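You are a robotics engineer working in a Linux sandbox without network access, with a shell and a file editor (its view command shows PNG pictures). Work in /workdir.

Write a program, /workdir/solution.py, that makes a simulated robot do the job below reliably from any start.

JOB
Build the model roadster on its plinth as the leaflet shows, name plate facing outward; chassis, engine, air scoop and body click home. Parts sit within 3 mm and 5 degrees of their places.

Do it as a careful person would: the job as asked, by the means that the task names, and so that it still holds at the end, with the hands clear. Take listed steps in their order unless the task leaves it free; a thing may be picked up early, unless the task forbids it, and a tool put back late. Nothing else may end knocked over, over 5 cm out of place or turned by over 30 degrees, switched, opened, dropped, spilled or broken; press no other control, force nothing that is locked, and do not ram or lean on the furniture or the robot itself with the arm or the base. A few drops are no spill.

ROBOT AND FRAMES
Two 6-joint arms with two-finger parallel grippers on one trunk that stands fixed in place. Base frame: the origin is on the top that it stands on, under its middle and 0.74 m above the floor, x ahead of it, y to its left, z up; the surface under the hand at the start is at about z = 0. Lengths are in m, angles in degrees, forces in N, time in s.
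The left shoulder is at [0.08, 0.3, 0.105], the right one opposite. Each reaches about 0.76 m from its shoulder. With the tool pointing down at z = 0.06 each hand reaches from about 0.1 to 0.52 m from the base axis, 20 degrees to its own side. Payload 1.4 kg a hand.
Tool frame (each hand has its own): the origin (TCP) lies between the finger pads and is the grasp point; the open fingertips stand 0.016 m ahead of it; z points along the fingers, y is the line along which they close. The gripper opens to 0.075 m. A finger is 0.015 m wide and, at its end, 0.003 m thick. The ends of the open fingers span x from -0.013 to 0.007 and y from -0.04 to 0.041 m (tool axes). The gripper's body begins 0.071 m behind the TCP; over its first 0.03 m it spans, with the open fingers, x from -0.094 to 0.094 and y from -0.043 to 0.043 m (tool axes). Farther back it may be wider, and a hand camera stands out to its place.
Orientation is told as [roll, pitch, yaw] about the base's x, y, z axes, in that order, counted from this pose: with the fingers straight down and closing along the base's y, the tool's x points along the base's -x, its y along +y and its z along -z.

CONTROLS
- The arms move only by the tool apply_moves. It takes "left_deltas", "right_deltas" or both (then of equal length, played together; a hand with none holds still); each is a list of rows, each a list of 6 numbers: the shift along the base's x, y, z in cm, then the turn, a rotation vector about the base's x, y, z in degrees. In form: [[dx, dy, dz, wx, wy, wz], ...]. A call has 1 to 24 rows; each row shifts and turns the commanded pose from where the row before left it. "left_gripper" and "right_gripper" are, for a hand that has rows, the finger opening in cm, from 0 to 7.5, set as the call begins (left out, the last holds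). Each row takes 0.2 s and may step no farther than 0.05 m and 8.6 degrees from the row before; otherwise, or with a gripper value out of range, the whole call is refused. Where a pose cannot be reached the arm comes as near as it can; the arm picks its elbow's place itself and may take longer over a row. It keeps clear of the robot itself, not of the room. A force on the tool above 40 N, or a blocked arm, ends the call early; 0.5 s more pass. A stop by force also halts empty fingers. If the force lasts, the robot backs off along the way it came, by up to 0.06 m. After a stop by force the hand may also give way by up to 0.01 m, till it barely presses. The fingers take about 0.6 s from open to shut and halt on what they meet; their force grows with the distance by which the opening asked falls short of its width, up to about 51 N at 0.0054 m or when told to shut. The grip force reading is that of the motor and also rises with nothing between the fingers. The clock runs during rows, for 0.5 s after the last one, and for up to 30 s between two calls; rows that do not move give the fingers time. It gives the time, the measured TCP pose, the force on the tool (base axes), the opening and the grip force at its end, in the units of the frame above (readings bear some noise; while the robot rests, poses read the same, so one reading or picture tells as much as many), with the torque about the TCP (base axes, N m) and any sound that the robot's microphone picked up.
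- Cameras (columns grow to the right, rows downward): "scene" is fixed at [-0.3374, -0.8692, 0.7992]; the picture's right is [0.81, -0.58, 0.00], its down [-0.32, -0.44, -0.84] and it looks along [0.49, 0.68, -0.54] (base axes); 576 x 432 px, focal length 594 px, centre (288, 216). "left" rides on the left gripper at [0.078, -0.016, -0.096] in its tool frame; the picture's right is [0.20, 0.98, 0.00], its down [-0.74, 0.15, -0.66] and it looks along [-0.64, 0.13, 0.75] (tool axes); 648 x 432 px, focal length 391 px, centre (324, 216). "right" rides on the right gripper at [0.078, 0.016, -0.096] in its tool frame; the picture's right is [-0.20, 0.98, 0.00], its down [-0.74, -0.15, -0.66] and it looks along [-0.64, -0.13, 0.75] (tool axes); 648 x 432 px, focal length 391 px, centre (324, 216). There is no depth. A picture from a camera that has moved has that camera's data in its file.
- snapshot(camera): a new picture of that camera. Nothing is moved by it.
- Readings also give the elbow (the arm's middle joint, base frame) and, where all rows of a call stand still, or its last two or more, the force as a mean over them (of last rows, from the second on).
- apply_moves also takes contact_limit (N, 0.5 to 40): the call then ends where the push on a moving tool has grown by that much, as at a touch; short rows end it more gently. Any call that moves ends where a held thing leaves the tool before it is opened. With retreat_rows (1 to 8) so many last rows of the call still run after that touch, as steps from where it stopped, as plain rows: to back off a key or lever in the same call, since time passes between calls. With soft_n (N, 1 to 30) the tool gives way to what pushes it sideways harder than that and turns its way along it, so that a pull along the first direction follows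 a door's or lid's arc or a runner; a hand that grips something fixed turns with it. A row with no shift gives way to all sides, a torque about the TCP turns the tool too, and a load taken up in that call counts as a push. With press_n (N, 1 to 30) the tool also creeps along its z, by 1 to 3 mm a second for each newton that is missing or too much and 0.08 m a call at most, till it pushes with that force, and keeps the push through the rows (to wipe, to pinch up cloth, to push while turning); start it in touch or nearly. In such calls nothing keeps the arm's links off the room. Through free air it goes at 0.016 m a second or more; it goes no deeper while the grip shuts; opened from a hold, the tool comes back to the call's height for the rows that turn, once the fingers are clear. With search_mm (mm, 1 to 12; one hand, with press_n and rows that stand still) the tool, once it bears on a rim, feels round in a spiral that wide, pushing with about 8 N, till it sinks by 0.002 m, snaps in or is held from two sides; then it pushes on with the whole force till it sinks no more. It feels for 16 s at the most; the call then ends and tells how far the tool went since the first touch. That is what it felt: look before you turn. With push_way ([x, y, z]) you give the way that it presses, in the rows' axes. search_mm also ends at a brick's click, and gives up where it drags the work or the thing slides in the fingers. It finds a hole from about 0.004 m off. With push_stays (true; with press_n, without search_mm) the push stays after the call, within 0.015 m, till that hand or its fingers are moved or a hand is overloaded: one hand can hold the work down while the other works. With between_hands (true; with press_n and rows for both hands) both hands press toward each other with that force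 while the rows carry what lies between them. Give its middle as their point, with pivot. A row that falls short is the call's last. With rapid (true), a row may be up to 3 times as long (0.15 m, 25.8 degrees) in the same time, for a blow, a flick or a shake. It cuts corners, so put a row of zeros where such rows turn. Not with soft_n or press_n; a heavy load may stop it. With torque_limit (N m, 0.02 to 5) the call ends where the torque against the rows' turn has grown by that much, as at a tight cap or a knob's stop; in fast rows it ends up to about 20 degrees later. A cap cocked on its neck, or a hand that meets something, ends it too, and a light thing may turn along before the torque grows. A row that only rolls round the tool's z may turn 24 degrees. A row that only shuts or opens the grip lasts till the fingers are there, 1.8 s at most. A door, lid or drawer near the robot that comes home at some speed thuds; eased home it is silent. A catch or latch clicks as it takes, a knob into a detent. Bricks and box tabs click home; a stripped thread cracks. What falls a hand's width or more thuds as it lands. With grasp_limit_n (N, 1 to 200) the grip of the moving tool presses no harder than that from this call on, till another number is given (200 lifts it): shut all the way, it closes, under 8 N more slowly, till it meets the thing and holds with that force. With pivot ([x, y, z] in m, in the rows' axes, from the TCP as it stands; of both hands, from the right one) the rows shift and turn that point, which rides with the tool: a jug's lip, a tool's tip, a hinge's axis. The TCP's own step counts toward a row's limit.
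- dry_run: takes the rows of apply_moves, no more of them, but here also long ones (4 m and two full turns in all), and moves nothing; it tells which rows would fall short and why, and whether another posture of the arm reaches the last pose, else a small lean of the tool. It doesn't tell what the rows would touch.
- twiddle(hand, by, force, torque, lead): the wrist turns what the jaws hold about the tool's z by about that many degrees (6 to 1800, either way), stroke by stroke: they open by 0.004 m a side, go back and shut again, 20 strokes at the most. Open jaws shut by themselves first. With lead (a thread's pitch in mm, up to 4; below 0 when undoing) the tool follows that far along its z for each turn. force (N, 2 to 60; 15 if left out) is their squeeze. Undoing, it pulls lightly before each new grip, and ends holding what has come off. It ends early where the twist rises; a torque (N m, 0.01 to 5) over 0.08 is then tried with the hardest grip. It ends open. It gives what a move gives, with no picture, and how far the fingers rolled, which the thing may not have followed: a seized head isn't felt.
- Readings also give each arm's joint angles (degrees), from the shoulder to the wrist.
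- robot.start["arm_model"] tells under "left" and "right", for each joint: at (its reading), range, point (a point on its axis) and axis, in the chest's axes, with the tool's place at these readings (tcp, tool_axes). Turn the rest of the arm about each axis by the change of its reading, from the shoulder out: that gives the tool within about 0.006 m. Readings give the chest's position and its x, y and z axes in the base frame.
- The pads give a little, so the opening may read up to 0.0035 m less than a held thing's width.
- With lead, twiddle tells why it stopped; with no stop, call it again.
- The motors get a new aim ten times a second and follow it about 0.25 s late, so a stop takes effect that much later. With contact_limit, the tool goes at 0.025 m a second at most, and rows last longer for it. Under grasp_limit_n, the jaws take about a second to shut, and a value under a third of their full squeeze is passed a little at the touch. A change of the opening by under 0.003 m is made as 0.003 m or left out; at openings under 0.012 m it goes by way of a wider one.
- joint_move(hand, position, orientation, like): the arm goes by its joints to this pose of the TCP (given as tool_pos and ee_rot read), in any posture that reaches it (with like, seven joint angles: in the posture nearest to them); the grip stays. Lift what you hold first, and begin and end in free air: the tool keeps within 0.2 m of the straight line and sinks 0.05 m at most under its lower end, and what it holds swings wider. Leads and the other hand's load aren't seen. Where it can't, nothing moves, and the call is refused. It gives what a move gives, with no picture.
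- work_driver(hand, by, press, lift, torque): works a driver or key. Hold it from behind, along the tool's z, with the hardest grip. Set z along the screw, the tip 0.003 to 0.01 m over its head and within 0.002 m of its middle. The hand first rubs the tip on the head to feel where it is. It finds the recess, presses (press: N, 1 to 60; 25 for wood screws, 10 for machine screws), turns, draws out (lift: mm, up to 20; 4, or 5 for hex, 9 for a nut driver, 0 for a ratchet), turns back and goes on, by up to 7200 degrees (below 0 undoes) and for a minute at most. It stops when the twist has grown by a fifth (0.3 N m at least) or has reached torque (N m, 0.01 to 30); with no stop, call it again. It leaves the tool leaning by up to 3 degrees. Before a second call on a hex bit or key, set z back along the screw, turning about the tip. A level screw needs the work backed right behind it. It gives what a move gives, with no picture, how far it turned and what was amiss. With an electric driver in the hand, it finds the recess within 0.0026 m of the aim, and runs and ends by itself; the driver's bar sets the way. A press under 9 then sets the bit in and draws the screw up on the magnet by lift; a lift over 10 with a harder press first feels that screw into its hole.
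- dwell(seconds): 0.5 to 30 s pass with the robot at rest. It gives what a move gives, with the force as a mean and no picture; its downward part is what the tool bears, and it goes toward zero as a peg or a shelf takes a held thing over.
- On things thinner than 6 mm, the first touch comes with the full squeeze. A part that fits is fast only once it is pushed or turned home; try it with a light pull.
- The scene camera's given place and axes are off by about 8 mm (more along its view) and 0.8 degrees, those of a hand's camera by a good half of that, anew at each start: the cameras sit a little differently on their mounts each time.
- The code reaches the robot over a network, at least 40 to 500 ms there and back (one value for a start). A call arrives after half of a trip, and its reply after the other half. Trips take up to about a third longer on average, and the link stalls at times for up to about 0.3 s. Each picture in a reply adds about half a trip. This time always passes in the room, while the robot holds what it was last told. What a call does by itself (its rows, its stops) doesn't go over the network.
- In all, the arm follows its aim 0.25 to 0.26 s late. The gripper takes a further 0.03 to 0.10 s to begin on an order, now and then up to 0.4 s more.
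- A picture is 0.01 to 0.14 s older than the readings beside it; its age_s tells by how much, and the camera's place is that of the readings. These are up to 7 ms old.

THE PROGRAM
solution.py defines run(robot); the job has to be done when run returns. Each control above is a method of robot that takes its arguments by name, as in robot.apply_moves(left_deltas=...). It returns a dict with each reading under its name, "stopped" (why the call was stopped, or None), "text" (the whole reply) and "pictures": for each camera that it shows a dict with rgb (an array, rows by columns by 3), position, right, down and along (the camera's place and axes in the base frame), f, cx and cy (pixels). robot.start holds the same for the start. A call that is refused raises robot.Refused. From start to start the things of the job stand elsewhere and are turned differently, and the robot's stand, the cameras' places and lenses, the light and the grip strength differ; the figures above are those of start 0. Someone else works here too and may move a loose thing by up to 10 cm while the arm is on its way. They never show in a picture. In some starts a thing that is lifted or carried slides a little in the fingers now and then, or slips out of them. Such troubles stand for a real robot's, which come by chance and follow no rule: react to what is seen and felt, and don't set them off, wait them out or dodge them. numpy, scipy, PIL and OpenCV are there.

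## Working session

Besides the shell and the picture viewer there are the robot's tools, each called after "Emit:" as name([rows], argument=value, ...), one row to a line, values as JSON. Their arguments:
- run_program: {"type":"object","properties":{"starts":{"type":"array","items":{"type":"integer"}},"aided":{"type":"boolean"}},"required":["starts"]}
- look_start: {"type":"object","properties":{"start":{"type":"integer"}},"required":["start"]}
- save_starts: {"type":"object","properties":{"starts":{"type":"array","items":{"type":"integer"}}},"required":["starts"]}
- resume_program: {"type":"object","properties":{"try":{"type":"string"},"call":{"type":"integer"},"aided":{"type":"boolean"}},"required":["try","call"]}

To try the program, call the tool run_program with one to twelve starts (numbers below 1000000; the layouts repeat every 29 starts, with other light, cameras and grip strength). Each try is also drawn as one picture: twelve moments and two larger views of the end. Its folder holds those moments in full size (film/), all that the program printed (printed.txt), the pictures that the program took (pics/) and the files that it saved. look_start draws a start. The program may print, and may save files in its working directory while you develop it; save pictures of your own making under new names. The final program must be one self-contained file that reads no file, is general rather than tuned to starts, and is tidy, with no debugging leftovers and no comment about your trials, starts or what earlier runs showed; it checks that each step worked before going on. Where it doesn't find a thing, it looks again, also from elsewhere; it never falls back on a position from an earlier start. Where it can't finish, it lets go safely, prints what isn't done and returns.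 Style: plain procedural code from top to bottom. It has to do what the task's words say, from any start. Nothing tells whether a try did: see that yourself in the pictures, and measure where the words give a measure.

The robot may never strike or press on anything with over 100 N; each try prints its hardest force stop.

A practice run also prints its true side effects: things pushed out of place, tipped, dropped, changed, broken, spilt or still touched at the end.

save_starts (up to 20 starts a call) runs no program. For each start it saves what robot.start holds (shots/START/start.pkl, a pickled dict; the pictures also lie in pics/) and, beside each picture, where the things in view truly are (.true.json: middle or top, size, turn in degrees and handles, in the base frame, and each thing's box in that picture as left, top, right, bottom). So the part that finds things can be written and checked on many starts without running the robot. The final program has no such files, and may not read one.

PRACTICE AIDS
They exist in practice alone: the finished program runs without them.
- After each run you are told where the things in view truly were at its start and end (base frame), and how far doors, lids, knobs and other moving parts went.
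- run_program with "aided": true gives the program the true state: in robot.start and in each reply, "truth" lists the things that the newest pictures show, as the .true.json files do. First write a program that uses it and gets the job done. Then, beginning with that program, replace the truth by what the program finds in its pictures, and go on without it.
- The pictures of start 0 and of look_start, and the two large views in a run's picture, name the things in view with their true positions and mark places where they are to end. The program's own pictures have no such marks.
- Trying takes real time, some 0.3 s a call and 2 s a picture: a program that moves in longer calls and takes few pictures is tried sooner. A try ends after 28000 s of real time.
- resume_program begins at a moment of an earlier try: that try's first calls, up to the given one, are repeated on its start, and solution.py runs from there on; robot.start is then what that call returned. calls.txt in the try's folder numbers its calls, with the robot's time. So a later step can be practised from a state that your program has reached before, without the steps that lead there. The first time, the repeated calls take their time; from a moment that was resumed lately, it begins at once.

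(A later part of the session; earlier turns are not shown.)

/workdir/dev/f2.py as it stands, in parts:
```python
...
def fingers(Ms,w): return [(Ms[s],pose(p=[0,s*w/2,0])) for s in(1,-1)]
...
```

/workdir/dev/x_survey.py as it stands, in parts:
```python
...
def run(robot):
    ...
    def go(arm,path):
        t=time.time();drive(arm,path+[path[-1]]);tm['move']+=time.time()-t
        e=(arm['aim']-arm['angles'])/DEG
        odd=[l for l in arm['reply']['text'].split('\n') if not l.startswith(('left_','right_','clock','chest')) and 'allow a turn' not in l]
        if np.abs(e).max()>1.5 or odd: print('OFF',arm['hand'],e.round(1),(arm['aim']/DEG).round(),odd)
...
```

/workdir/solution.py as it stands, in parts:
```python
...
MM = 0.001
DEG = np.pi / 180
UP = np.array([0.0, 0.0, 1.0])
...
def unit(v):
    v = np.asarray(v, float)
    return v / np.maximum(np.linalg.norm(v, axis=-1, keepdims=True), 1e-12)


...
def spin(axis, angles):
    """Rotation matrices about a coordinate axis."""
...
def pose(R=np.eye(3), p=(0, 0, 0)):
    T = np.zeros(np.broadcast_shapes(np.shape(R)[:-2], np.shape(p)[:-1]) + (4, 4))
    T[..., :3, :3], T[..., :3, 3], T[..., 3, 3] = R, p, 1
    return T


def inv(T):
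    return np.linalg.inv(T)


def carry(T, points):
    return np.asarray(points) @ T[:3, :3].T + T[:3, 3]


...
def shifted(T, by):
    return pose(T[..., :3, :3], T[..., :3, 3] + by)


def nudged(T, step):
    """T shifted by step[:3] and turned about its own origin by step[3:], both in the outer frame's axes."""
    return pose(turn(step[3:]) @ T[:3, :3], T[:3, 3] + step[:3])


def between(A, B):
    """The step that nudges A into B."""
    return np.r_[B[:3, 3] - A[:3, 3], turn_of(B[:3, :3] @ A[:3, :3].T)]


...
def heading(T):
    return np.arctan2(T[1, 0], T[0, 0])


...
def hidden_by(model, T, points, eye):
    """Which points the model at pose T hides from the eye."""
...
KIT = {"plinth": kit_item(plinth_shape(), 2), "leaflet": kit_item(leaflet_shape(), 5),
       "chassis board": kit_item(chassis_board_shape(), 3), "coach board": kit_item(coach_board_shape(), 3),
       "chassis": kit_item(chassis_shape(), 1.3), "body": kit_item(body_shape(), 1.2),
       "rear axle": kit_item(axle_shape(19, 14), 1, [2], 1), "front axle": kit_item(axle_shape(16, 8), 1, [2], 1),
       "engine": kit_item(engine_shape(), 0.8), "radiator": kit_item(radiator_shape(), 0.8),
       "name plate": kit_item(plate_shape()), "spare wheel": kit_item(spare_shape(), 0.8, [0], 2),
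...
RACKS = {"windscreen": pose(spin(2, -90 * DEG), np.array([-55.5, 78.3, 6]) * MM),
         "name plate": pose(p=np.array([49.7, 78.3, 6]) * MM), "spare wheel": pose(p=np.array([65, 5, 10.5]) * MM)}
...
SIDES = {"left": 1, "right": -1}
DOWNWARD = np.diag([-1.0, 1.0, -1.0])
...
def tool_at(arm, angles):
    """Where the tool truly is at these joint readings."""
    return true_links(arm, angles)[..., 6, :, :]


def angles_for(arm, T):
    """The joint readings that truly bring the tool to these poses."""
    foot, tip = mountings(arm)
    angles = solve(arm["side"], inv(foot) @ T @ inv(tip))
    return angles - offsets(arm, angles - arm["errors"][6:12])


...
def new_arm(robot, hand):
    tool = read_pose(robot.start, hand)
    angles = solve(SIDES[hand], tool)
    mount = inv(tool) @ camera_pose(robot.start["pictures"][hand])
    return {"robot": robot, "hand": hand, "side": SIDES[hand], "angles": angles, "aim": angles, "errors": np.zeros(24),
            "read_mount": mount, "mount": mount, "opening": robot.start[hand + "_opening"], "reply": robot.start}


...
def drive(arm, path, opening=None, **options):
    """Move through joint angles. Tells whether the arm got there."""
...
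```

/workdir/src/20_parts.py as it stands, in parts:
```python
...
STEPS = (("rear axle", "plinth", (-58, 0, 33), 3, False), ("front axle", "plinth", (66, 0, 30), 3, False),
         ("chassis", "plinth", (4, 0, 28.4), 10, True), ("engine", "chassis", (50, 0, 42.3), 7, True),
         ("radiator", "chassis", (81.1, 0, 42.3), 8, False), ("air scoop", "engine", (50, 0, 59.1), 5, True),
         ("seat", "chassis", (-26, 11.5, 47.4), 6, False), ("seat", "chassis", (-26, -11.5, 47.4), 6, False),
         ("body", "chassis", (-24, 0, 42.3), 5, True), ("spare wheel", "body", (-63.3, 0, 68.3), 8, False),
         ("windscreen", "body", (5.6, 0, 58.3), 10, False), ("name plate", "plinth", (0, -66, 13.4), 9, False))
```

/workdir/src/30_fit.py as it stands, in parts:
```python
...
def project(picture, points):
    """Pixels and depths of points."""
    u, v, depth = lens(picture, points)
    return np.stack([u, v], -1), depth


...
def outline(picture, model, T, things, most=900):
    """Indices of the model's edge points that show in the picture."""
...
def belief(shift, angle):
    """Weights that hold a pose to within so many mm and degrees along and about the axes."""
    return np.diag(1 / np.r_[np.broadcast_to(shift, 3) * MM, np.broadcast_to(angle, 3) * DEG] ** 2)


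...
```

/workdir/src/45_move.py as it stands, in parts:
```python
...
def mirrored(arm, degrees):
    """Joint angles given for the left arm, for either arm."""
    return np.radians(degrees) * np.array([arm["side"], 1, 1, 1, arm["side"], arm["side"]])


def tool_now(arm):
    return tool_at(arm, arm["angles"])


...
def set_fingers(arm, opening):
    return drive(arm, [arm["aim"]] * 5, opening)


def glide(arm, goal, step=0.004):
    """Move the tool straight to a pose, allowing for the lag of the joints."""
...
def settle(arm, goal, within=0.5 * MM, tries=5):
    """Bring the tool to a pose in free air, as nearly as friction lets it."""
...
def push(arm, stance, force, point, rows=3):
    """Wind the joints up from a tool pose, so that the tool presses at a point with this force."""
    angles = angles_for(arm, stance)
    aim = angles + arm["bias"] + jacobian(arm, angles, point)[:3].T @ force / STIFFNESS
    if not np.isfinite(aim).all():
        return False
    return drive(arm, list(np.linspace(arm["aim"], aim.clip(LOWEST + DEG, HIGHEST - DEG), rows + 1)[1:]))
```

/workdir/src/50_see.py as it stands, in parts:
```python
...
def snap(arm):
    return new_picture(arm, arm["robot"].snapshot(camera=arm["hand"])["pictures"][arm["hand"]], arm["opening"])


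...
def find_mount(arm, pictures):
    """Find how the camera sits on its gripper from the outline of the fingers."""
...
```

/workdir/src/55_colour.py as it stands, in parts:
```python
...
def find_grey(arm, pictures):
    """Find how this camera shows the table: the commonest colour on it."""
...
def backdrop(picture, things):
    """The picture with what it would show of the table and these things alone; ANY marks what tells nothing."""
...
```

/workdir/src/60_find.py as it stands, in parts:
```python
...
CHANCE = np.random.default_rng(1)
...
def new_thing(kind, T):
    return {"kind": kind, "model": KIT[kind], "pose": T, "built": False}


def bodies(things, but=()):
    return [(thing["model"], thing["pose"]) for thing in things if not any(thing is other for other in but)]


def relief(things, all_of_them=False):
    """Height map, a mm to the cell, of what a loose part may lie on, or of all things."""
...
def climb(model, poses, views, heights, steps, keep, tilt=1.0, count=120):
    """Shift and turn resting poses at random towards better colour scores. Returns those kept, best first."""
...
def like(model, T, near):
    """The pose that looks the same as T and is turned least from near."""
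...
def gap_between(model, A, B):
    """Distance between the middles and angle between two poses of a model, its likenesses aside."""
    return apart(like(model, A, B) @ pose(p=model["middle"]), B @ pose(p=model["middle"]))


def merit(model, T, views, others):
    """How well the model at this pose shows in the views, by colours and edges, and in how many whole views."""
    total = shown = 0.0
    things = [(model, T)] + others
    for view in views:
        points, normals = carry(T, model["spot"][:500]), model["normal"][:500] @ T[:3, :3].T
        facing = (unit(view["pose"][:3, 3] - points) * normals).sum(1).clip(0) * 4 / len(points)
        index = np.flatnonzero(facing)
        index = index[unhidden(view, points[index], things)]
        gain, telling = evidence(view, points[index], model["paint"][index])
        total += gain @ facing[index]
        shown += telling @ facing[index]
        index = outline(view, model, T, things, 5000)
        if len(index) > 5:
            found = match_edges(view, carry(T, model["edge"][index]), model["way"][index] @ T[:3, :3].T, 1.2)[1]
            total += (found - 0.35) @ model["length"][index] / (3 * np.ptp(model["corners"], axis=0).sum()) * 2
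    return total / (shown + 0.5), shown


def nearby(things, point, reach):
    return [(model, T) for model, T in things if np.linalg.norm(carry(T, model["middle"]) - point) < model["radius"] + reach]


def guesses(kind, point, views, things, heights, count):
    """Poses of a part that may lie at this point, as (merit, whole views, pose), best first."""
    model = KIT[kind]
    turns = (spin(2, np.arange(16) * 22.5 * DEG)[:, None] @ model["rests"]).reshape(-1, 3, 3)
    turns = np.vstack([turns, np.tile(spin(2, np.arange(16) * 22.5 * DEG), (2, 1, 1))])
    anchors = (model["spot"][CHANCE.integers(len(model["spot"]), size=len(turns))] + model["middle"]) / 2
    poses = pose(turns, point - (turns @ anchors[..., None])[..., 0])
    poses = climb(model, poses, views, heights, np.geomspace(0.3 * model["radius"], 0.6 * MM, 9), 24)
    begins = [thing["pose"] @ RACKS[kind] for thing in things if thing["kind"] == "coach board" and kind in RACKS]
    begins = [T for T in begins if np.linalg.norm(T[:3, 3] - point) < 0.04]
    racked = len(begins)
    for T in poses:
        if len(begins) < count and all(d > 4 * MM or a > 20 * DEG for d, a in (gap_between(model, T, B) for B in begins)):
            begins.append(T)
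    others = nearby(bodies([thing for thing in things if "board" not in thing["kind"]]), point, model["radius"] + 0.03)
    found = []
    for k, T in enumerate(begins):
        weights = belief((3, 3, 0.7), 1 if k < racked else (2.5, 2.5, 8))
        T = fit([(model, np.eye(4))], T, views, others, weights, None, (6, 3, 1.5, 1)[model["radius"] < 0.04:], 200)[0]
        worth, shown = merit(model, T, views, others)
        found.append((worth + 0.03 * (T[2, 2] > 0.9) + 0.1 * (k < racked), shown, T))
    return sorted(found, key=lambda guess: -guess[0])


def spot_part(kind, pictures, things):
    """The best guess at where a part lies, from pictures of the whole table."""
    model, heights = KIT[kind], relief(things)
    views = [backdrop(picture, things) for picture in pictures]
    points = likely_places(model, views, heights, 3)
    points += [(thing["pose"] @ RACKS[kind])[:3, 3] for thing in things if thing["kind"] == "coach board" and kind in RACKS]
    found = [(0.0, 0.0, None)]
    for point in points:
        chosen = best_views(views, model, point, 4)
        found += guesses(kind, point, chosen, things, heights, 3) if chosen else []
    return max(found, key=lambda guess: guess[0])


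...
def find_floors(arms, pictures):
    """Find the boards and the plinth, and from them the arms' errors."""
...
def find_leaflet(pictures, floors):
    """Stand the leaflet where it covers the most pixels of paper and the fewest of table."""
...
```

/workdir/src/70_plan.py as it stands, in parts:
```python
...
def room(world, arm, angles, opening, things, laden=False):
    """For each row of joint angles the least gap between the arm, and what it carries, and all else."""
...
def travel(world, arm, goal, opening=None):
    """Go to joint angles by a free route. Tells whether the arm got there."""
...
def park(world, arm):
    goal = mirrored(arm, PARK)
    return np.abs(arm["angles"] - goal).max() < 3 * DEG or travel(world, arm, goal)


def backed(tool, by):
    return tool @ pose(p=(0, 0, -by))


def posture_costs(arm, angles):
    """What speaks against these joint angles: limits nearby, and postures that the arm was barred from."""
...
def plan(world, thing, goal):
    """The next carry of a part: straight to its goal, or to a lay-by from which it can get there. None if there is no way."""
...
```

```bash
cd /workdir/dev; export OMP_NUM_THREADS=1; (nohup python p4.py $(seq 3 28) > /tmp/plans.txt 2>&1 &) ; cd /workdir; cat > src/80_look.py <<'E'


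# ---------------------------------------------------------------- looking

SURVEY = ((40, 5, 15, -20, -50, 95), (10, -5, 35, -30, -55, 75), (-10, -10, 20, -15, 0, 80), (-35, 25, -20, -10, -10, 75),
          (-60, 0, 10, -25, 0, 100), (-60, -15, 15, -10, 5, 40), (-20, -15, 40, -20, 40, -85), (25, 5, 5, -15, -5, -110))
POSTURES = np.array([spin(2, yaw * DEG) @ spin(1, a * DEG) @ spin(0, b * DEG) @ DOWNWARD
                     for yaw in range(0, 360, 15) for a in (-45, -30, -15, 0, 15, 30) for b in (-40, -20, 0, 20, 40)])


def first_survey(robot):
    """Look over the whole table with both hands, and learn the arms' errors and where everything lies."""
    arms = [new_arm(robot, hand) for hand in SIDES]
    pictures = []
    for arm in arms:
        drive(arm, [mirrored(arm, (0, 0, 10, -15, 0, 0)), mirrored(arm, PARK)], 0.075)
    for arm in arms:
        own = []
        for degrees in SURVEY:
            drive(arm, [mirrored(arm, degrees)] * 2)
            own.append(snap(arm))
        drive(arm, [mirrored(arm, PARK)] * 2)
        find_mount(arm, own)
        find_grey(arm, own)
        pictures += own
    floors, sightings = find_floors(arms, pictures)
    world = {"arms": arms, "things": floors + [find_leaflet(pictures, floors)], "plinth": floors[2]}
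    for kind in ("chassis", "body", "rear axle", "front axle", "engine", "radiator", "name plate", "spare wheel",
                 "seat", "seat", "windscreen", "air scoop"):
        worth, _, T = spot_part(kind, pictures, world["things"])
        if worth > 0.15:
            world["things"].append(new_thing(kind, T))
    return world


def middle_of(thing):
    return carry(thing["pose"], thing["model"]["middle"])


def look_at(world, thing, earlier=(), arms=None):
    """A picture of a thing from near by, from another side than the earlier ones; None if there is no such place."""
    point, distance = middle_of(thing), 0.165 + 0.9 * thing["model"]["radius"]
    others = bodies(world["things"], [thing])
    probes = carry(thing["pose"], thing["model"]["spot"][:12]) + 0.004 * UP
    options = []
    for arm in arms or world["arms"]:
        ray = arm["mount"][:3, :3] @ unit([0, -0.22, 1])
        to_eye = -POSTURES @ ray
        for reach in (distance, distance + 0.07):
            angles = angles_for(arm, pose(POSTURES, point - POSTURES @ (arm["mount"][:3, 3] + ray * reach)))
            costs = posture_costs(arm, angles) / 3 + ((np.arcsin(to_eye[:, 2]) - 48 * DEG) / (20 * DEG)) ** 2 + 20 * (reach - distance)
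            costs += 0.3 * np.abs(np.nan_to_num(angles) - arm["angles"]).max(1)
            for picture in earlier:
                costs += 4 * np.exp((to_eye @ unit(picture["pose"][:3, 3] - point) - 1) / 0.3)
            options += [(costs[k], arm, angles[k], point + to_eye[k] * reach) for k in np.flatnonzero(np.isfinite(costs))]
    tries = 0
    for _, arm, angles, eye in sorted(options, key=lambda option: option[0])[:400]:
        hidden = np.any([hidden_by(model, T, probes, eye) for model, T in nearby(others, point, 0.1)] + [np.zeros(12)], 0)
        idle = [dict(other, angles=mirrored(other, PARK)) if other is not arm and not other["load"] else other for other in world["arms"]]
        if hidden.mean() > 0.5 or tool_at(arm, angles)[2, 3] < 0.065 or room({"arms": idle}, arm, angles[None], 0.075, bodies(world["things"]))[0] < 0.015:
            continue
        if all(other is arm or other["load"] or park(world, other) for other in world["arms"]) and travel(world, arm, angles, 0.075):
            return snap(arm)
        tries += 1
        if tries == 4:
            break
    return None


def mistakable(model, T):
    """Poses in which the model fills about the same space as at T."""
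    turns = Rotation.create_group("O").as_matrix()
    turns = turns[np.abs(np.abs(turns) @ model["half"] - model["half"]).max(1) < 0.2 * model["half"].min() + 0.5 * MM]
    return T @ pose(turns, model["middle"] - turns @ model["middle"])


def inspect(world, thing):
    """Look at a loose part from several sides until it is clear how it lies. Tells whether it is there."""
    model, others = thing["model"], [other for other in world["things"] if other is not thing]
    heights, pictures, views = relief(others), [], []
    for count in (3, 5):
        while len(pictures) < count:
            picture = look_at(world, thing, pictures)
            if picture is None:
                break
            pictures.append(picture)
            views.append(backdrop(picture, others))
        if not views:
            return False
        found = guesses(thing["kind"], middle_of(thing), views, others, heights, 4, [thing["pose"]])
        worth, shown, T = found[0]
        rivals = [guess[0] for guess in found if gap_between(model, guess[2], T)[1] > 30 * DEG]
        note("inspect", thing, views, found)
        if worth < 0.2:
            return False
        thing["pose"] = T
        if worth > max(rivals, default=0) + 0.08:
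            break
    return True


def car_of(world):
    return [world["plinth"]] + [thing for thing in world["things"] if thing["built"]]


def refit(world, things, picture, weights, spreads=(3, 1.5, 1)):
    """Lay things that belong together on a picture, and tell what share of their edges was found."""
    T = things[0]["pose"]
    group = [(thing["model"], inv(T) @ thing["pose"]) for thing in things]
    others = [thing for thing in world["things"] if "board" not in thing["kind"]]
    others = nearby(bodies(others, things), T[:3, 3], things[0]["model"]["radius"] + 0.05)
    fitted, found, _ = fit(group, T, [picture], others, weights, None, spreads, 400)
    note("refit", things, picture, fitted, found, others)
    if found > 0.45:
        for thing, (_, L) in zip(things, group):
            thing["pose"] = fitted @ L
    return found
E
python - <<'E'
s=open('/workdir/src/60_find.py').read()
i=s.index('def guesses');j=s.index('def spot_part')
s=s[:i]+'''def guesses(kind, point, views, things, heights, count, known=()):
    """Poses of a part that may lie at this point, as (merit, whole views, pose), best first."""
    model = KIT[kind]
    turns = (spin(2, np.arange(16) * 22.5 * DEG)[:, None] @ model["rests"]).reshape(-1, 3, 3)
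    turns = np.vstack([turns, np.tile(spin(2, np.arange(16) * 22.5 * DEG), (2, 1, 1))])
    anchors = (model["spot"][CHANCE.integers(len(model["spot"]), size=len(turns))] + model["middle"]) / 2
    poses = pose(turns, point - (turns @ anchors[..., None])[..., 0])
    poses = climb(model, poses, views, heights, np.geomspace(0.3 * model["radius"], 0.6 * MM, 9), 24)
    racks = [thing["pose"] @ RACKS[kind] for thing in things if thing["kind"] == "coach board" and kind in RACKS]
    others = nearby(bodies([thing for thing in things if "board" not in thing["kind"]]), point, model["radius"] + 0.03)
    found, begun = [], []

    def consider(T, racked=False):
        if all(d > 4 * MM or a > 20 * DEG for d, a in (gap_between(model, T, B) for B in begun)):
            begun.append(T)
            weights = belief((3, 3, 0.7), 1 if racked else (2.5, 2.5, 8))
            T = fit([(model, np.eye(4))], T, views, others, weights, None, (6, 3, 1.5, 1)[model["radius"] < 0.04:], 200)[0]
            worth, shown = merit(model, T, views, others)
            found.append((worth + 0.03 * (T[2, 2] > 0.9) + 0.1 * racked, shown, T))
            found.sort(key=lambda guess: -guess[0])

    for T in racks:
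        if np.linalg.norm(T[:3, 3] - point) < 0.04:
            consider(T, True)
    for T in [*known, *poses]:
        if len(found) < count:
            consider(T)
    for T in mistakable(model, found[0][2]) if len(known) else ():
        consider(T)
    return found


def mistakable(model, T):
    """Poses in which the model fills about the same space as at T."""
    turns = Rotation.create_group("O").as_matrix()
    turns = turns[np.abs(np.abs(turns) @ model["half"] - model["half"]).max(1) < 0.2 * model["half"].min() + 0.5 * MM]
    return T @ pose(turns, model["middle"] - turns @ model["middle"])


'''+s[j:]
s=s.replace("total += gain @ facing[index]","total += gain @ (facing[index] * telltale[index])")
s=s.replace("    things = [(model, T)] + others\n","    things = [(model, T)] + others\n    telltale = np.bincount(model[\"paint\"])[model[\"paint\"]]\n    telltale = np.sqrt(telltale.max() / telltale)\n")
open('/workdir/src/60_find.py','w').write(s)
s=open('/workdir/src/80_look.py').read()
i=s.index('def mistakable');j=s.index('def inspect')
open('/workdir/src/80_look.py','w').write(s[:i]+s[j:])
E
cat > src/90_work.py <<'E'


# ---------------------------------------------------------------- taking, carrying and fitting parts

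def turned_weights(R, weights):
    """Weights given in the axes of R, in the outer axes."""
    return block_diag(R, R) @ weights @ block_diag(R, R).T


def carried(arm):
    """Bring the pose of the part in the hand up to date, and give it."""
    arm["load"]["pose"] = tool_now(arm) @ arm["held"]
    return arm["load"]["pose"]


def holding(arm, leg):
    return abs(arm["opening"] - leg["width"] + 0.0015) < 0.0035 and arm["opening"] > 0.001


def see_load(world, arm, leg, picture):
    """Find in a picture how the part sits in the fingers."""
    thing, pinch = arm["load"], tool_at(arm, picture["angles"]) @ pose(p=(0, 0, 0.016 - leg["bite"]))
    local = inv(pinch) @ tool_at(arm, picture["angles"]) @ arm["held"]
    weights = turned_weights(pinch[:3, :3], belief((1.5, 0.4, 0.7), (0.7, 3, 0.7)))
    fitted, found, _ = fit([(thing["model"], local)], pinch, [picture], (), weights, None, (4, 2, 1.2, 1), 500)
    note("load", thing, picture, fitted @ local, found, between(pinch, fitted) @ block_diag(pinch[:3, :3], pinch[:3, :3]))
    if found > 0.45:
        arm["held"] = inv(tool_at(arm, picture["angles"])) @ fitted @ local
    carried(arm)
    return found


def take(world, thing, leg):
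    """Grip a part and lift it. Tells whether it is in the hand."""
    arm, grasp = leg["arm"], leg["grasp"]
    if not all(other is arm or park(world, other) for other in world["arms"]):
        return False
    if not travel(world, arm, angles_for(arm, backed(thing["pose"] @ grasp, STAND_OFF)), leg["wide"]):
        return False
    before = thing["pose"]
    if refit(world, [thing], snap(arm), belief((2, 2, 0.4), (0.7, 0.7, 3))) < 0.5:
        return False
    tool = like(thing["model"], thing["pose"], before) @ grasp
    if not (glide(arm, backed(tool, 0.014), 0.008) and settle(arm, backed(tool, 0.014), MM) and glide(arm, tool) and settle(arm, tool, 0.8 * MM, 2)):
        glide(arm, backed(tool_now(arm), STAND_OFF))
        return False
    taken = inv(tool_now(arm)) @ tool
    set_fingers(arm, 0)
    set_fingers(arm, 0)
    note("gripped", arm, leg, taken)
    if not holding(arm, leg):
        let_go(arm, leg["wide"])
        return False
    slip = between(np.eye(4), taken) * (1, 0, 1, 0, 1, 0)
    arm.update(load=thing, held=nudged(np.eye(4), slip) @ inv(grasp))
    glide(arm, shifted(tool_now(arm), 0.015 * UP), 0.003)
    glide(arm, shifted(tool_now(arm), 0.02 * UP), 0.008)
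    if not holding(arm, leg):
        let_go(arm, leg["wide"])
        return False
    see_load(world, arm, leg, snap(arm))
    return True


def let_go(arm, opening):
    """Open the fingers where they are and draw them away."""
    arm["load"] = None
    drive(arm, [arm["angles"] + arm["bias"]])
    set_fingers(arm, opening)
    away = tool_now(arm)
    glide(arm, backed(away, 0.015))
    glide(arm, backed(away, STAND_OFF), 0.01)


def tool_for(arm, T):
    """The tool pose that brings the part in the hand to pose T."""
    return like(arm["load"]["model"], T, carried(arm)) @ inv(arm["held"])


def bring(world, arm, leg, T):
    """Carry the part in the hand to pose T. Tells whether it got there."""
    return travel(world, arm, angles_for(arm, T @ inv(arm["held"]))) and holding(arm, leg)


def lay_down(world, thing, leg):
    arm = leg["arm"]
    if bring(world, arm, leg, shifted(leg["target"], 0.025 * UP)):
        see_load(world, arm, leg, snap(arm))
        settle(arm, tool_for(arm, shifted(leg["target"], 0.01 * UP)))
        glide(arm, tool_for(arm, shifted(leg["target"], -0.0015 * UP)), 0.003)
    carried(arm)
    let_go(arm, leg["wide"])


def place_for(world, step):
    """Where a step's part belongs, going by where the thing lies that it goes on."""
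    _, on, place, _, _ = step
    base = next(thing for thing in car_of(world) if thing["kind"] == on)
    return base["pose"] @ pose(p=np.subtract(place, base.get("place", (0, 0, 0))) * MM)


def mount(world, thing, leg, step):
    """Fit the part in the hand to the car."""
    arm, (kind, on, place, depth, clicks) = leg["arm"], step
    heights = ([0.046, 0.03] if kind == "body" else [depth * MM + 0.02]) + [depth * MM + 0.004]
    if not bring(world, arm, leg, shifted(leg["target"], heights[0] * UP)):
        return False
    for height in heights:
        settle(arm, tool_for(arm, shifted(place_for(world, step), height * UP)), 0.7 * MM, 3)
        picture = snap(arm)
        see_load(world, arm, leg, picture)
        refit(world, car_of(world), picture, belief((3, 3, 1), (0.5, 0.5, 1.5)))
        note("hover", between(place_for(world, step), like(thing["model"], carried(arm), place_for(world, step))))
    goal = place_for(world, step)
    settle(arm, tool_for(arm, shifted(goal, (depth * MM + 0.002) * UP)), 0.4 * MM)
    note("hover", between(goal, like(thing["model"], carried(arm), goal)))
    seat = tool_for(arm, goal)
    glide(arm, seat, 0.002)
    note("down", arm, between(goal, like(thing["model"], carried(arm), goal)))
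    for force in (3, 6, 10, 15, 20, 25, 30) if clicks else (3, 6):
        push(arm, pose(seat[:3, :3], tool_now(arm)[:3, 3]), -force * UP, carried(arm)[:3, 3])
        note("down", arm, between(goal, like(thing["model"], carried(arm), goal)), force)
    push(arm, tool_now(arm), -1 * UP, carried(arm)[:3, 3])
    note("down", arm, between(goal, like(thing["model"], carried(arm), goal)), 1)
    let_go(arm, leg["loose"])
    thing.update(pose=goal, built=True, place=place)
    note("check", world, thing, arm)
    return True


def assemble(world, step):
    for _ in range(6):
        loose = [thing for thing in world["things"] if thing["kind"] == step[0] and not thing["built"]]
        if not loose or not inspect(world, loose[0]):
            return False
        thing = loose[0]
        leg = plan(world, thing, place_for(world, step))
        note("plan", thing, leg)
        if leg is None:
            return False
        if take(world, thing, leg):
            if not leg["final"]:
                lay_down(world, thing, leg)
            else:
                return mount(world, thing, leg, step)
    return False


def run(robot):
    world = first_survey(robot)
    for step in STEPS:
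        if not assemble(world, step):
            print("Not done: the", step[0], "and the steps after it.")
            break
    for arm in world["arms"]:
        park(world, arm)
E
cat > dev/tail.py <<'E'


# ======== dev
import pickle,time,os
np.set_printoptions(precision=1,suppress=True,linewidth=200)
SC=np.r_[[MM]*3,[DEG]*3]
_L=open('log.txt','w');_n=[0];_W={}
def log(*a):
    r=_W.get('robot');print(f"[{_W.get('calls',0)} {time.process_time():.0f}s]",*a,file=_L,flush=True)
def draw(pic,things,others=(),size=420,pad=25):
    im=(255*(pic['rgb'][:,:,::-1]/255.)**.7).astype(np.uint8)
    P=[project(pic,carry(T,m['edge'][outline(pic,m,T,list(things)+list(others),1200)]))[0] for m,T in things]
    A=np.vstack([project(pic,carry(T,m['corners']))[0] for m,T in things]).clip(0,(647,431))
    x0,y0=np.maximum(A.min(0)-pad,0).astype(int);x1,y1=(A.max(0)+pad).astype(int);im=im[y0:y1,x0:x1]
    sc=size/max(im.shape[:2]);im=cv2.resize(im,None,fx=sc,fy=sc,interpolation=cv2.INTER_CUBIC)
    for k,p in enumerate(P):
        for u,v in ((p-[x0,y0]+.5)*sc-.5): cv2.circle(im,(int(u*16),int(v*16)),6,[(0,255,0),(255,0,255),(0,255,255),(255,255,0)][k%4],-1,cv2.LINE_8,4)
    return cv2.rotate(im,cv2.ROTATE_180)
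def save(tag,im):
    _n[0]+=1;os.makedirs('o',exist_ok=True);cv2.putText(im,f'{_n[0]} {tag}',(3,14),0,.45,(0,0,0),3);cv2.putText(im,f'{_n[0]} {tag}',(3,14),0,.45,(0,255,255));cv2.imwrite(f'o/{_n[0]:03d}.jpg',im,[1,92]);return f'#{_n[0]}'
def slim(p): return dict({k:p[k] for k in('pose','f','centre','opening','angles')},rgb=cv2.imencode('.png',p['rgb'])[1],hand=p['arm']['hand'],grey=p['arm']['grey'],mount=p['arm']['mount'])
def dump(**k):
    k['things']=[{a:b for a,b in t.items() if a!='model'} for t in _W['world']['things']];pickle.dump(k,open(f'o/{_n[0]:03d}.pkl','wb'))
def odd(text): return [l for l in text.split('\n') if l and not l.startswith(('left_','right_','clock','chest')) and 'allow a turn' not in l]
def where(m,T): return (carry(T,m['middle'])/MM).round(),'yaw',round(heading(T)/DEG),'up',T[2,:3].round(2).tolist()
def note(tag,*a):
    if tag=='inspect':
        th,views,found=a;T=found[0][2];ims=[draw(v,[(th['model'],T)],size=260,pad=12) for v in views]
        s=save(th['kind'],np.hstack([np.pad(i,((0,262-i.shape[0]),(0,2),(0,0))) for i in ims]));dump(tag=tag,kind=th['kind'],pics=[slim(v) for v in views],T=T,T0=th['pose'])
        log('inspect',th['kind'],s,*where(th['model'],T),[(round(float(w),2),int(gap_between(th['model'],B,T)[1]/DEG)) for w,_,B in found],round(found[0][1],1))
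    elif tag=='refit':
        things,pic,T,found,others=a;D=T@inv(things[0]['pose']);s=save('refit '+things[0]['kind'],draw(pic,[(t['model'],D@t['pose']) for t in things],others,600 if things[0]['kind']=='plinth' else 420));dump(tag=tag,pics=[slim(pic)],T=T,kinds=[t['kind'] for t in things])
        log('  refit',things[0]['kind'],s,round(found,2),between(things[0]['pose'],T)/SC)
    elif tag=='load':
        th,pic,T,found,d=a;s=save('load',draw(pic,[(th['model'],T)],pad=45));dump(tag=tag,pics=[slim(pic)],T=T,kind=th['kind']);log('  load',s,round(found,2),d/SC)
    elif tag=='gripped': log('  gripped',round(a[0]['opening']/MM,1),'of',round(a[1]['width']/MM,1),between(np.eye(4),a[2])/SC)
    elif tag=='hover': log('  hover',a[0]/SC)
    elif tag=='down': log('  down',*a[2:],a[1]/SC,a[0]['force'],round(a[0]['opening']/MM,1))
    elif tag=='plan':
        th,leg=a;tl=lambda T:int(np.arccos(np.clip(-(T@leg['grasp'])[2,2],-1,1))/DEG)
        log('PLAN',th['kind'],*(['none'] if leg is None else [leg['arm']['hand'],'final' if leg['final'] else ('lay-by',where(th['model'],leg['target'])),'width',round(leg['width']/MM),'tilt',tl(th['pose']),tl(leg['target']),'cost',round(float(leg['cost']),1)]))
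    elif tag=='check':
        world,th,arm=a;pic=snap(arm);refit(world,car_of(world),pic,belief((3,3,1),(.5,.5,1.5)));T0=th['pose'];refit(world,[th],pic,belief(2,4));th['pose']=T0
    else: log(tag,*a)
class Proxy:
    def __init__(s,r): s.r=r;s.start=r.start;s.Refused=r.Refused
    def __getattr__(s,n):
        def f(*a,**k):
            r=getattr(s.r,n)(*a,**k);_W['calls']=_W.get('calls',0)+1
            if n!='snapshot' and (odd(r['text']) or r['stopped']): log('   !!',odd(r['text']),r['stopped'])
            if r.get('truth'): _W['truth']=r['truth']
            return r
        return f
_run,_fs=run,first_survey
def first_survey(robot):
    w=_W['world']=_fs(robot);log('survey',[(t['kind'][:5],*(middle_of(t)[:2]/MM).round().astype(int).tolist()) for t in w['things']]);return w
def run(robot):
    try: _run(Proxy(robot))
    except Exception:
        import traceback;log(traceback.format_exc());raise
    log('END')
E
cat > mk.sh <<'E'
#!/bin/bash
cd /workdir; cat src/*.py dev/tail.py "$@" > solution.py; python -m py_compile solution.py && rm -rf __pycache__
E
chmod +x mk.sh; ./mk.sh; cat /tmp/plans.txt
```

```text
(no output)
```

Emit:
run_program(starts=[0])

```text
start 0: the program crashed; ended at 71 s after 36 calls; force stops 0; side effects: none; picture: runs/014_start0/film.png
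truly, at the start (base frame, m): model plinth middle [0.239, 0.018, 0.019], turned -114.0 degrees; thin-tyred axle middle [0.39, 0.371, 0.022], turned 114.0 degrees; fat-tyred axle middle [0.258, 0.206, 0.025], turned -101.0 degrees; model radiator middle [0.402, 0.144, 0.015], turned -93.0 degrees; bucket seat middle [0.39, 0.035, 0.016], turned -85.0 degrees; bucket seat middle [0.353, -0.25, 0.022], turned 96.0 degrees; spare wheel middle [0.317, -0.322, 0.015], turned -86.0 degrees; model windscreen middle [0.382, -0.197, 0.02], turned -176.0 degrees; name plate middle [0.388, -0.302, 0.019], turned -86.0 degrees; model chassis middle [0.226, 0.349, 0.019], turned 58.0 degrees; model engine middle [0.422, 0.233, 0.017], turned 173.0 degrees; air scoop middle [0.381, 0.289, 0.014], turned -132.0 degrees; roadster body middle [0.224, -0.238, 0.023], turned -169.0 degrees; chassis parts board middle [0.33, 0.29, 0.005], turned -90.0 degrees; coach parts board middle [0.308, -0.257, 0.008], turned -86.0 degrees; flannel middle [0.276, 0.55, 0.016], its own corners [[0.392, 0.6, 0.001], [0.328, 0.517, 0.001], [0.198, 0.481, 0.001], [0.202, 0.631, 0.001]], 33% lying open
truly, at the end (base frame, m): model plinth middle [0.239, 0.018, 0.019], turned -114.0 degrees; thin-tyred axle middle [0.39, 0.371, 0.022], turned 114.0 degrees; fat-tyred axle middle [0.258, 0.206, 0.025], turned -101.0 degrees; model radiator middle [0.402, 0.144, 0.015], turned -93.0 degrees; bucket seat middle [0.39, 0.035, 0.016], turned -85.0 degrees; bucket seat middle [0.353, -0.25, 0.022], turned 96.0 degrees; spare wheel middle [0.317, -0.322, 0.015], turned -86.0 degrees; model windscreen middle [0.382, -0.197, 0.02], turned -176.0 degrees; name plate middle [0.388, -0.302, 0.019], turned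 -86.0 degrees; model chassis middle [0.226, 0.349, 0.019], turned 58.0 degrees; model engine middle [0.422, 0.233, 0.017], turned 173.0 degrees; air scoop middle [0.381, 0.289, 0.014], turned -132.0 degrees; roadster body middle [0.224, -0.238, 0.023], turned -169.0 degrees; flannel middle [0.276, 0.55, 0.016], its own corners [[0.392, 0.6, 0.001], [0.328, 0.517, 0.001], [0.198, 0.481, 0.001], [0.202, 0.631, 0.001]], 33% lying open; chassis parts board middle [0.33, 0.29, 0.005], turned -90.0 degrees; coach parts board middle [0.308, -0.257, 0.008], turned -86.0 degrees
Traceback (most recent call last):
  File "solution.py", line 1785, in run
    try: _run(Proxy(robot))
         ~~~~^^^^^^^^^^^^^^
  File "solution.py", line 1721, in run
    world = first_survey(robot)
  File "solution.py", line 1783, in first_survey
    w=_W['world']=_fs(robot);log('survey',[(t['kind'][:5],*(middle_of(t)[:2]/MM).round().astype(int).tolist()) for t in w['things']]);return w
                  ~~~^^^^^^^
  File "solution.py", line 1491, in first_survey
    worth, _, T = spot_part(kind, pictures, world["things"])
                  ~~~~~~~~~^^^^^^^^^^^^^^^^^^^^^^^^^^^^^^^^^
  File "solution.py", line 1139, in spot_part
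    found += guesses(kind, point, chosen, things, heights, 3) if chosen else []
             ~~~~~~~^^^^^^^^^^^^^^^^^^^^^^^^^^^^^^^^^^^^^^^^^
  File "solution.py", line 1117, in guesses
    consider(T)
    ~~~~~~~~^^^
  File "solution.py", line 1107, in consider
    T = fit([(model, np.eye(4))], T, views, others, weights, None, (6, 3, 1.5, 1)[model["radius"] < 0.04:], 200)[0]
                                                                   ~~~~~~~~~~~~~~^^^^^^^^^^^^^^^^^^^^^^^^^
TypeError: slice indices must be integers or None or have an __index__ method
```

```bash
cd /workdir; cat runs/014_start0/log.txt | cut -c1-220
```

```text
[36 8s] Traceback (most recent call last):
  File "solution.py", line 1785, in run
    try: _run(Proxy(robot))
         ~~~~^^^^^^^^^^^^^^
  File "solution.py", line 1721, in run
    world = first_survey(robot)
  File "solution.py", line 1783, in first_survey
    w=_W['world']=_fs(robot);log('survey',[(t['kind'][:5],*(middle_of(t)[:2]/MM).round().astype(int).tolist()) for t in w['things']]);return w
                  ~~~^^^^^^^
  File "solution.py", line 1491, in first_survey
    worth, _, T = spot_part(kind, pictures, world["things"])
                  ~~~~~~~~~^^^^^^^^^^^^^^^^^^^^^^^^^^^^^^^^^
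  File "solution.py", line 1139, in spot_part
    found += guesses(kind, point, chosen, things, heights, 3) if chosen else []
             ~~~~~~~^^^^^^^^^^^^^^^^^^^^^^^^^^^^^^^^^^^^^^^^^
  File "solution.py", line 1117, in guesses
    consider(T)
    ~~~~~~~~^^^
  File "solution.py", line 1107, in consider
    T = fit([(model, np.eye(4))], T, views, others, weights, None, (6, 3, 1.5, 1)[model["radius"] < 0.04:], 200)[0]
                                                                   ~~~~~~~~~~~~~~^^^^^^^^^^^^^^^^^^^^^^^^^
TypeError: slice indices must be integers or None or have an __index__ method
```

```bash
cd /workdir; sed -i 's/(6, 3, 1.5, 1)\[model\["radius"\] < 0.04:\]/spreads_for(model)/' src/60_find.py; python - <<'E'
s=open('/workdir/src/60_find.py').read()
s=s.replace('def guesses(','''def spreads_for(model):
    return (3, 1.5, 1) if model["radius"] < 0.04 else (6, 3, 1.5, 1)


def guesses(''');open('/workdir/src/60_find.py','w').write(s)
E
./mk.sh; wc -l src/*; cat /tmp/plans.txt
```

```text
  229 src/10_geom.py
  174 src/20_parts.py
  139 src/30_fit.py
  133 src/40_arm.py
   99 src/45_move.py
   98 src/50_see.py
  104 src/55_colour.py
  249 src/60_find.py
  240 src/70_plan.py
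  110 src/80_look.py
  156 src/90_work.py
 1731 total
3 60s  rear:L0/14 fron:L0/30 chas:L22/22 engi:L29/29(6) radi:L7/7(7)R7/7 air :L0/0(6)R7/7 seat:R0/0(6)R14/14 seat:R22/22 body:R7/7 spar:R15/15 wind:R14/14 name:R0/0
```

Emit:
run_program(starts=[0])

```text
start 0: the program ran to its end; ended at 708 s after 364 calls; force stops 0; side effects: none; picture: runs/015_start0/film.png
truly, at the start (base frame, m): model plinth middle [0.239, 0.018, 0.019], turned -114.0 degrees; thin-tyred axle middle [0.39, 0.371, 0.022], turned 114.0 degrees; fat-tyred axle middle [0.258, 0.206, 0.025], turned -101.0 degrees; model radiator middle [0.402, 0.144, 0.015], turned -93.0 degrees; bucket seat middle [0.39, 0.035, 0.016], turned -85.0 degrees; bucket seat middle [0.353, -0.25, 0.022], turned 96.0 degrees; spare wheel middle [0.317, -0.322, 0.015], turned -86.0 degrees; model windscreen middle [0.382, -0.197, 0.02], turned -176.0 degrees; name plate middle [0.388, -0.302, 0.019], turned -86.0 degrees; model chassis middle [0.226, 0.349, 0.019], turned 58.0 degrees; model engine middle [0.422, 0.233, 0.017], turned 173.0 degrees; air scoop middle [0.381, 0.289, 0.014], turned -132.0 degrees; roadster body middle [0.224, -0.238, 0.023], turned -169.0 degrees; chassis parts board middle [0.33, 0.29, 0.005], turned -90.0 degrees; coach parts board middle [0.308, -0.257, 0.008], turned -86.0 degrees; flannel middle [0.276, 0.55, 0.016], its own corners [[0.392, 0.6, 0.001], [0.328, 0.517, 0.001], [0.198, 0.481, 0.001], [0.202, 0.631, 0.001]], 33% lying open
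truly, at the end (base frame, m): model plinth middle [0.239, 0.018, 0.019], turned -114.0 degrees; thin-tyred axle middle [0.219, -0.046, 0.03], turned 66.0 degrees; fat-tyred axle middle [0.269, 0.068, 0.033], turned -114.0 degrees; model radiator middle [0.213, -0.059, 0.057], turned -114.0 degrees; bucket seat middle [0.395, -0.054, 0.016], turned -84.0 degrees; bucket seat middle [0.269, 0.037, 0.063], turned -116.0 degrees; spare wheel middle [0.317, -0.322, 0.015], turned -86.0 degrees; model windscreen middle [0.382, -0.197, 0.02], turned -176.0 degrees; name plate middle [0.388, -0.302, 0.019], turned -86.0 degrees; model chassis middle [0.244, 0.011, 0.041], turned -114.0 degrees; model engine middle [0.225, -0.032, 0.053], turned -115.0 degrees; air scoop middle [0.225, -0.031, 0.067], turned -112.0 degrees; roadster body middle [0.224, -0.238, 0.023], turned -169.0 degrees; flannel middle [0.276, 0.55, 0.016], its own corners [[0.392, 0.6, 0.001], [0.328, 0.517, 0.001], [0.198, 0.481, 0.001], [0.202, 0.631, 0.001]], 33% lying open; chassis parts board middle [0.33, 0.29, 0.005], turned -90.0 degrees; coach parts board middle [0.308, -0.257, 0.008], turned -86.0 degrees
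Not done: the seat and the steps after it.
```

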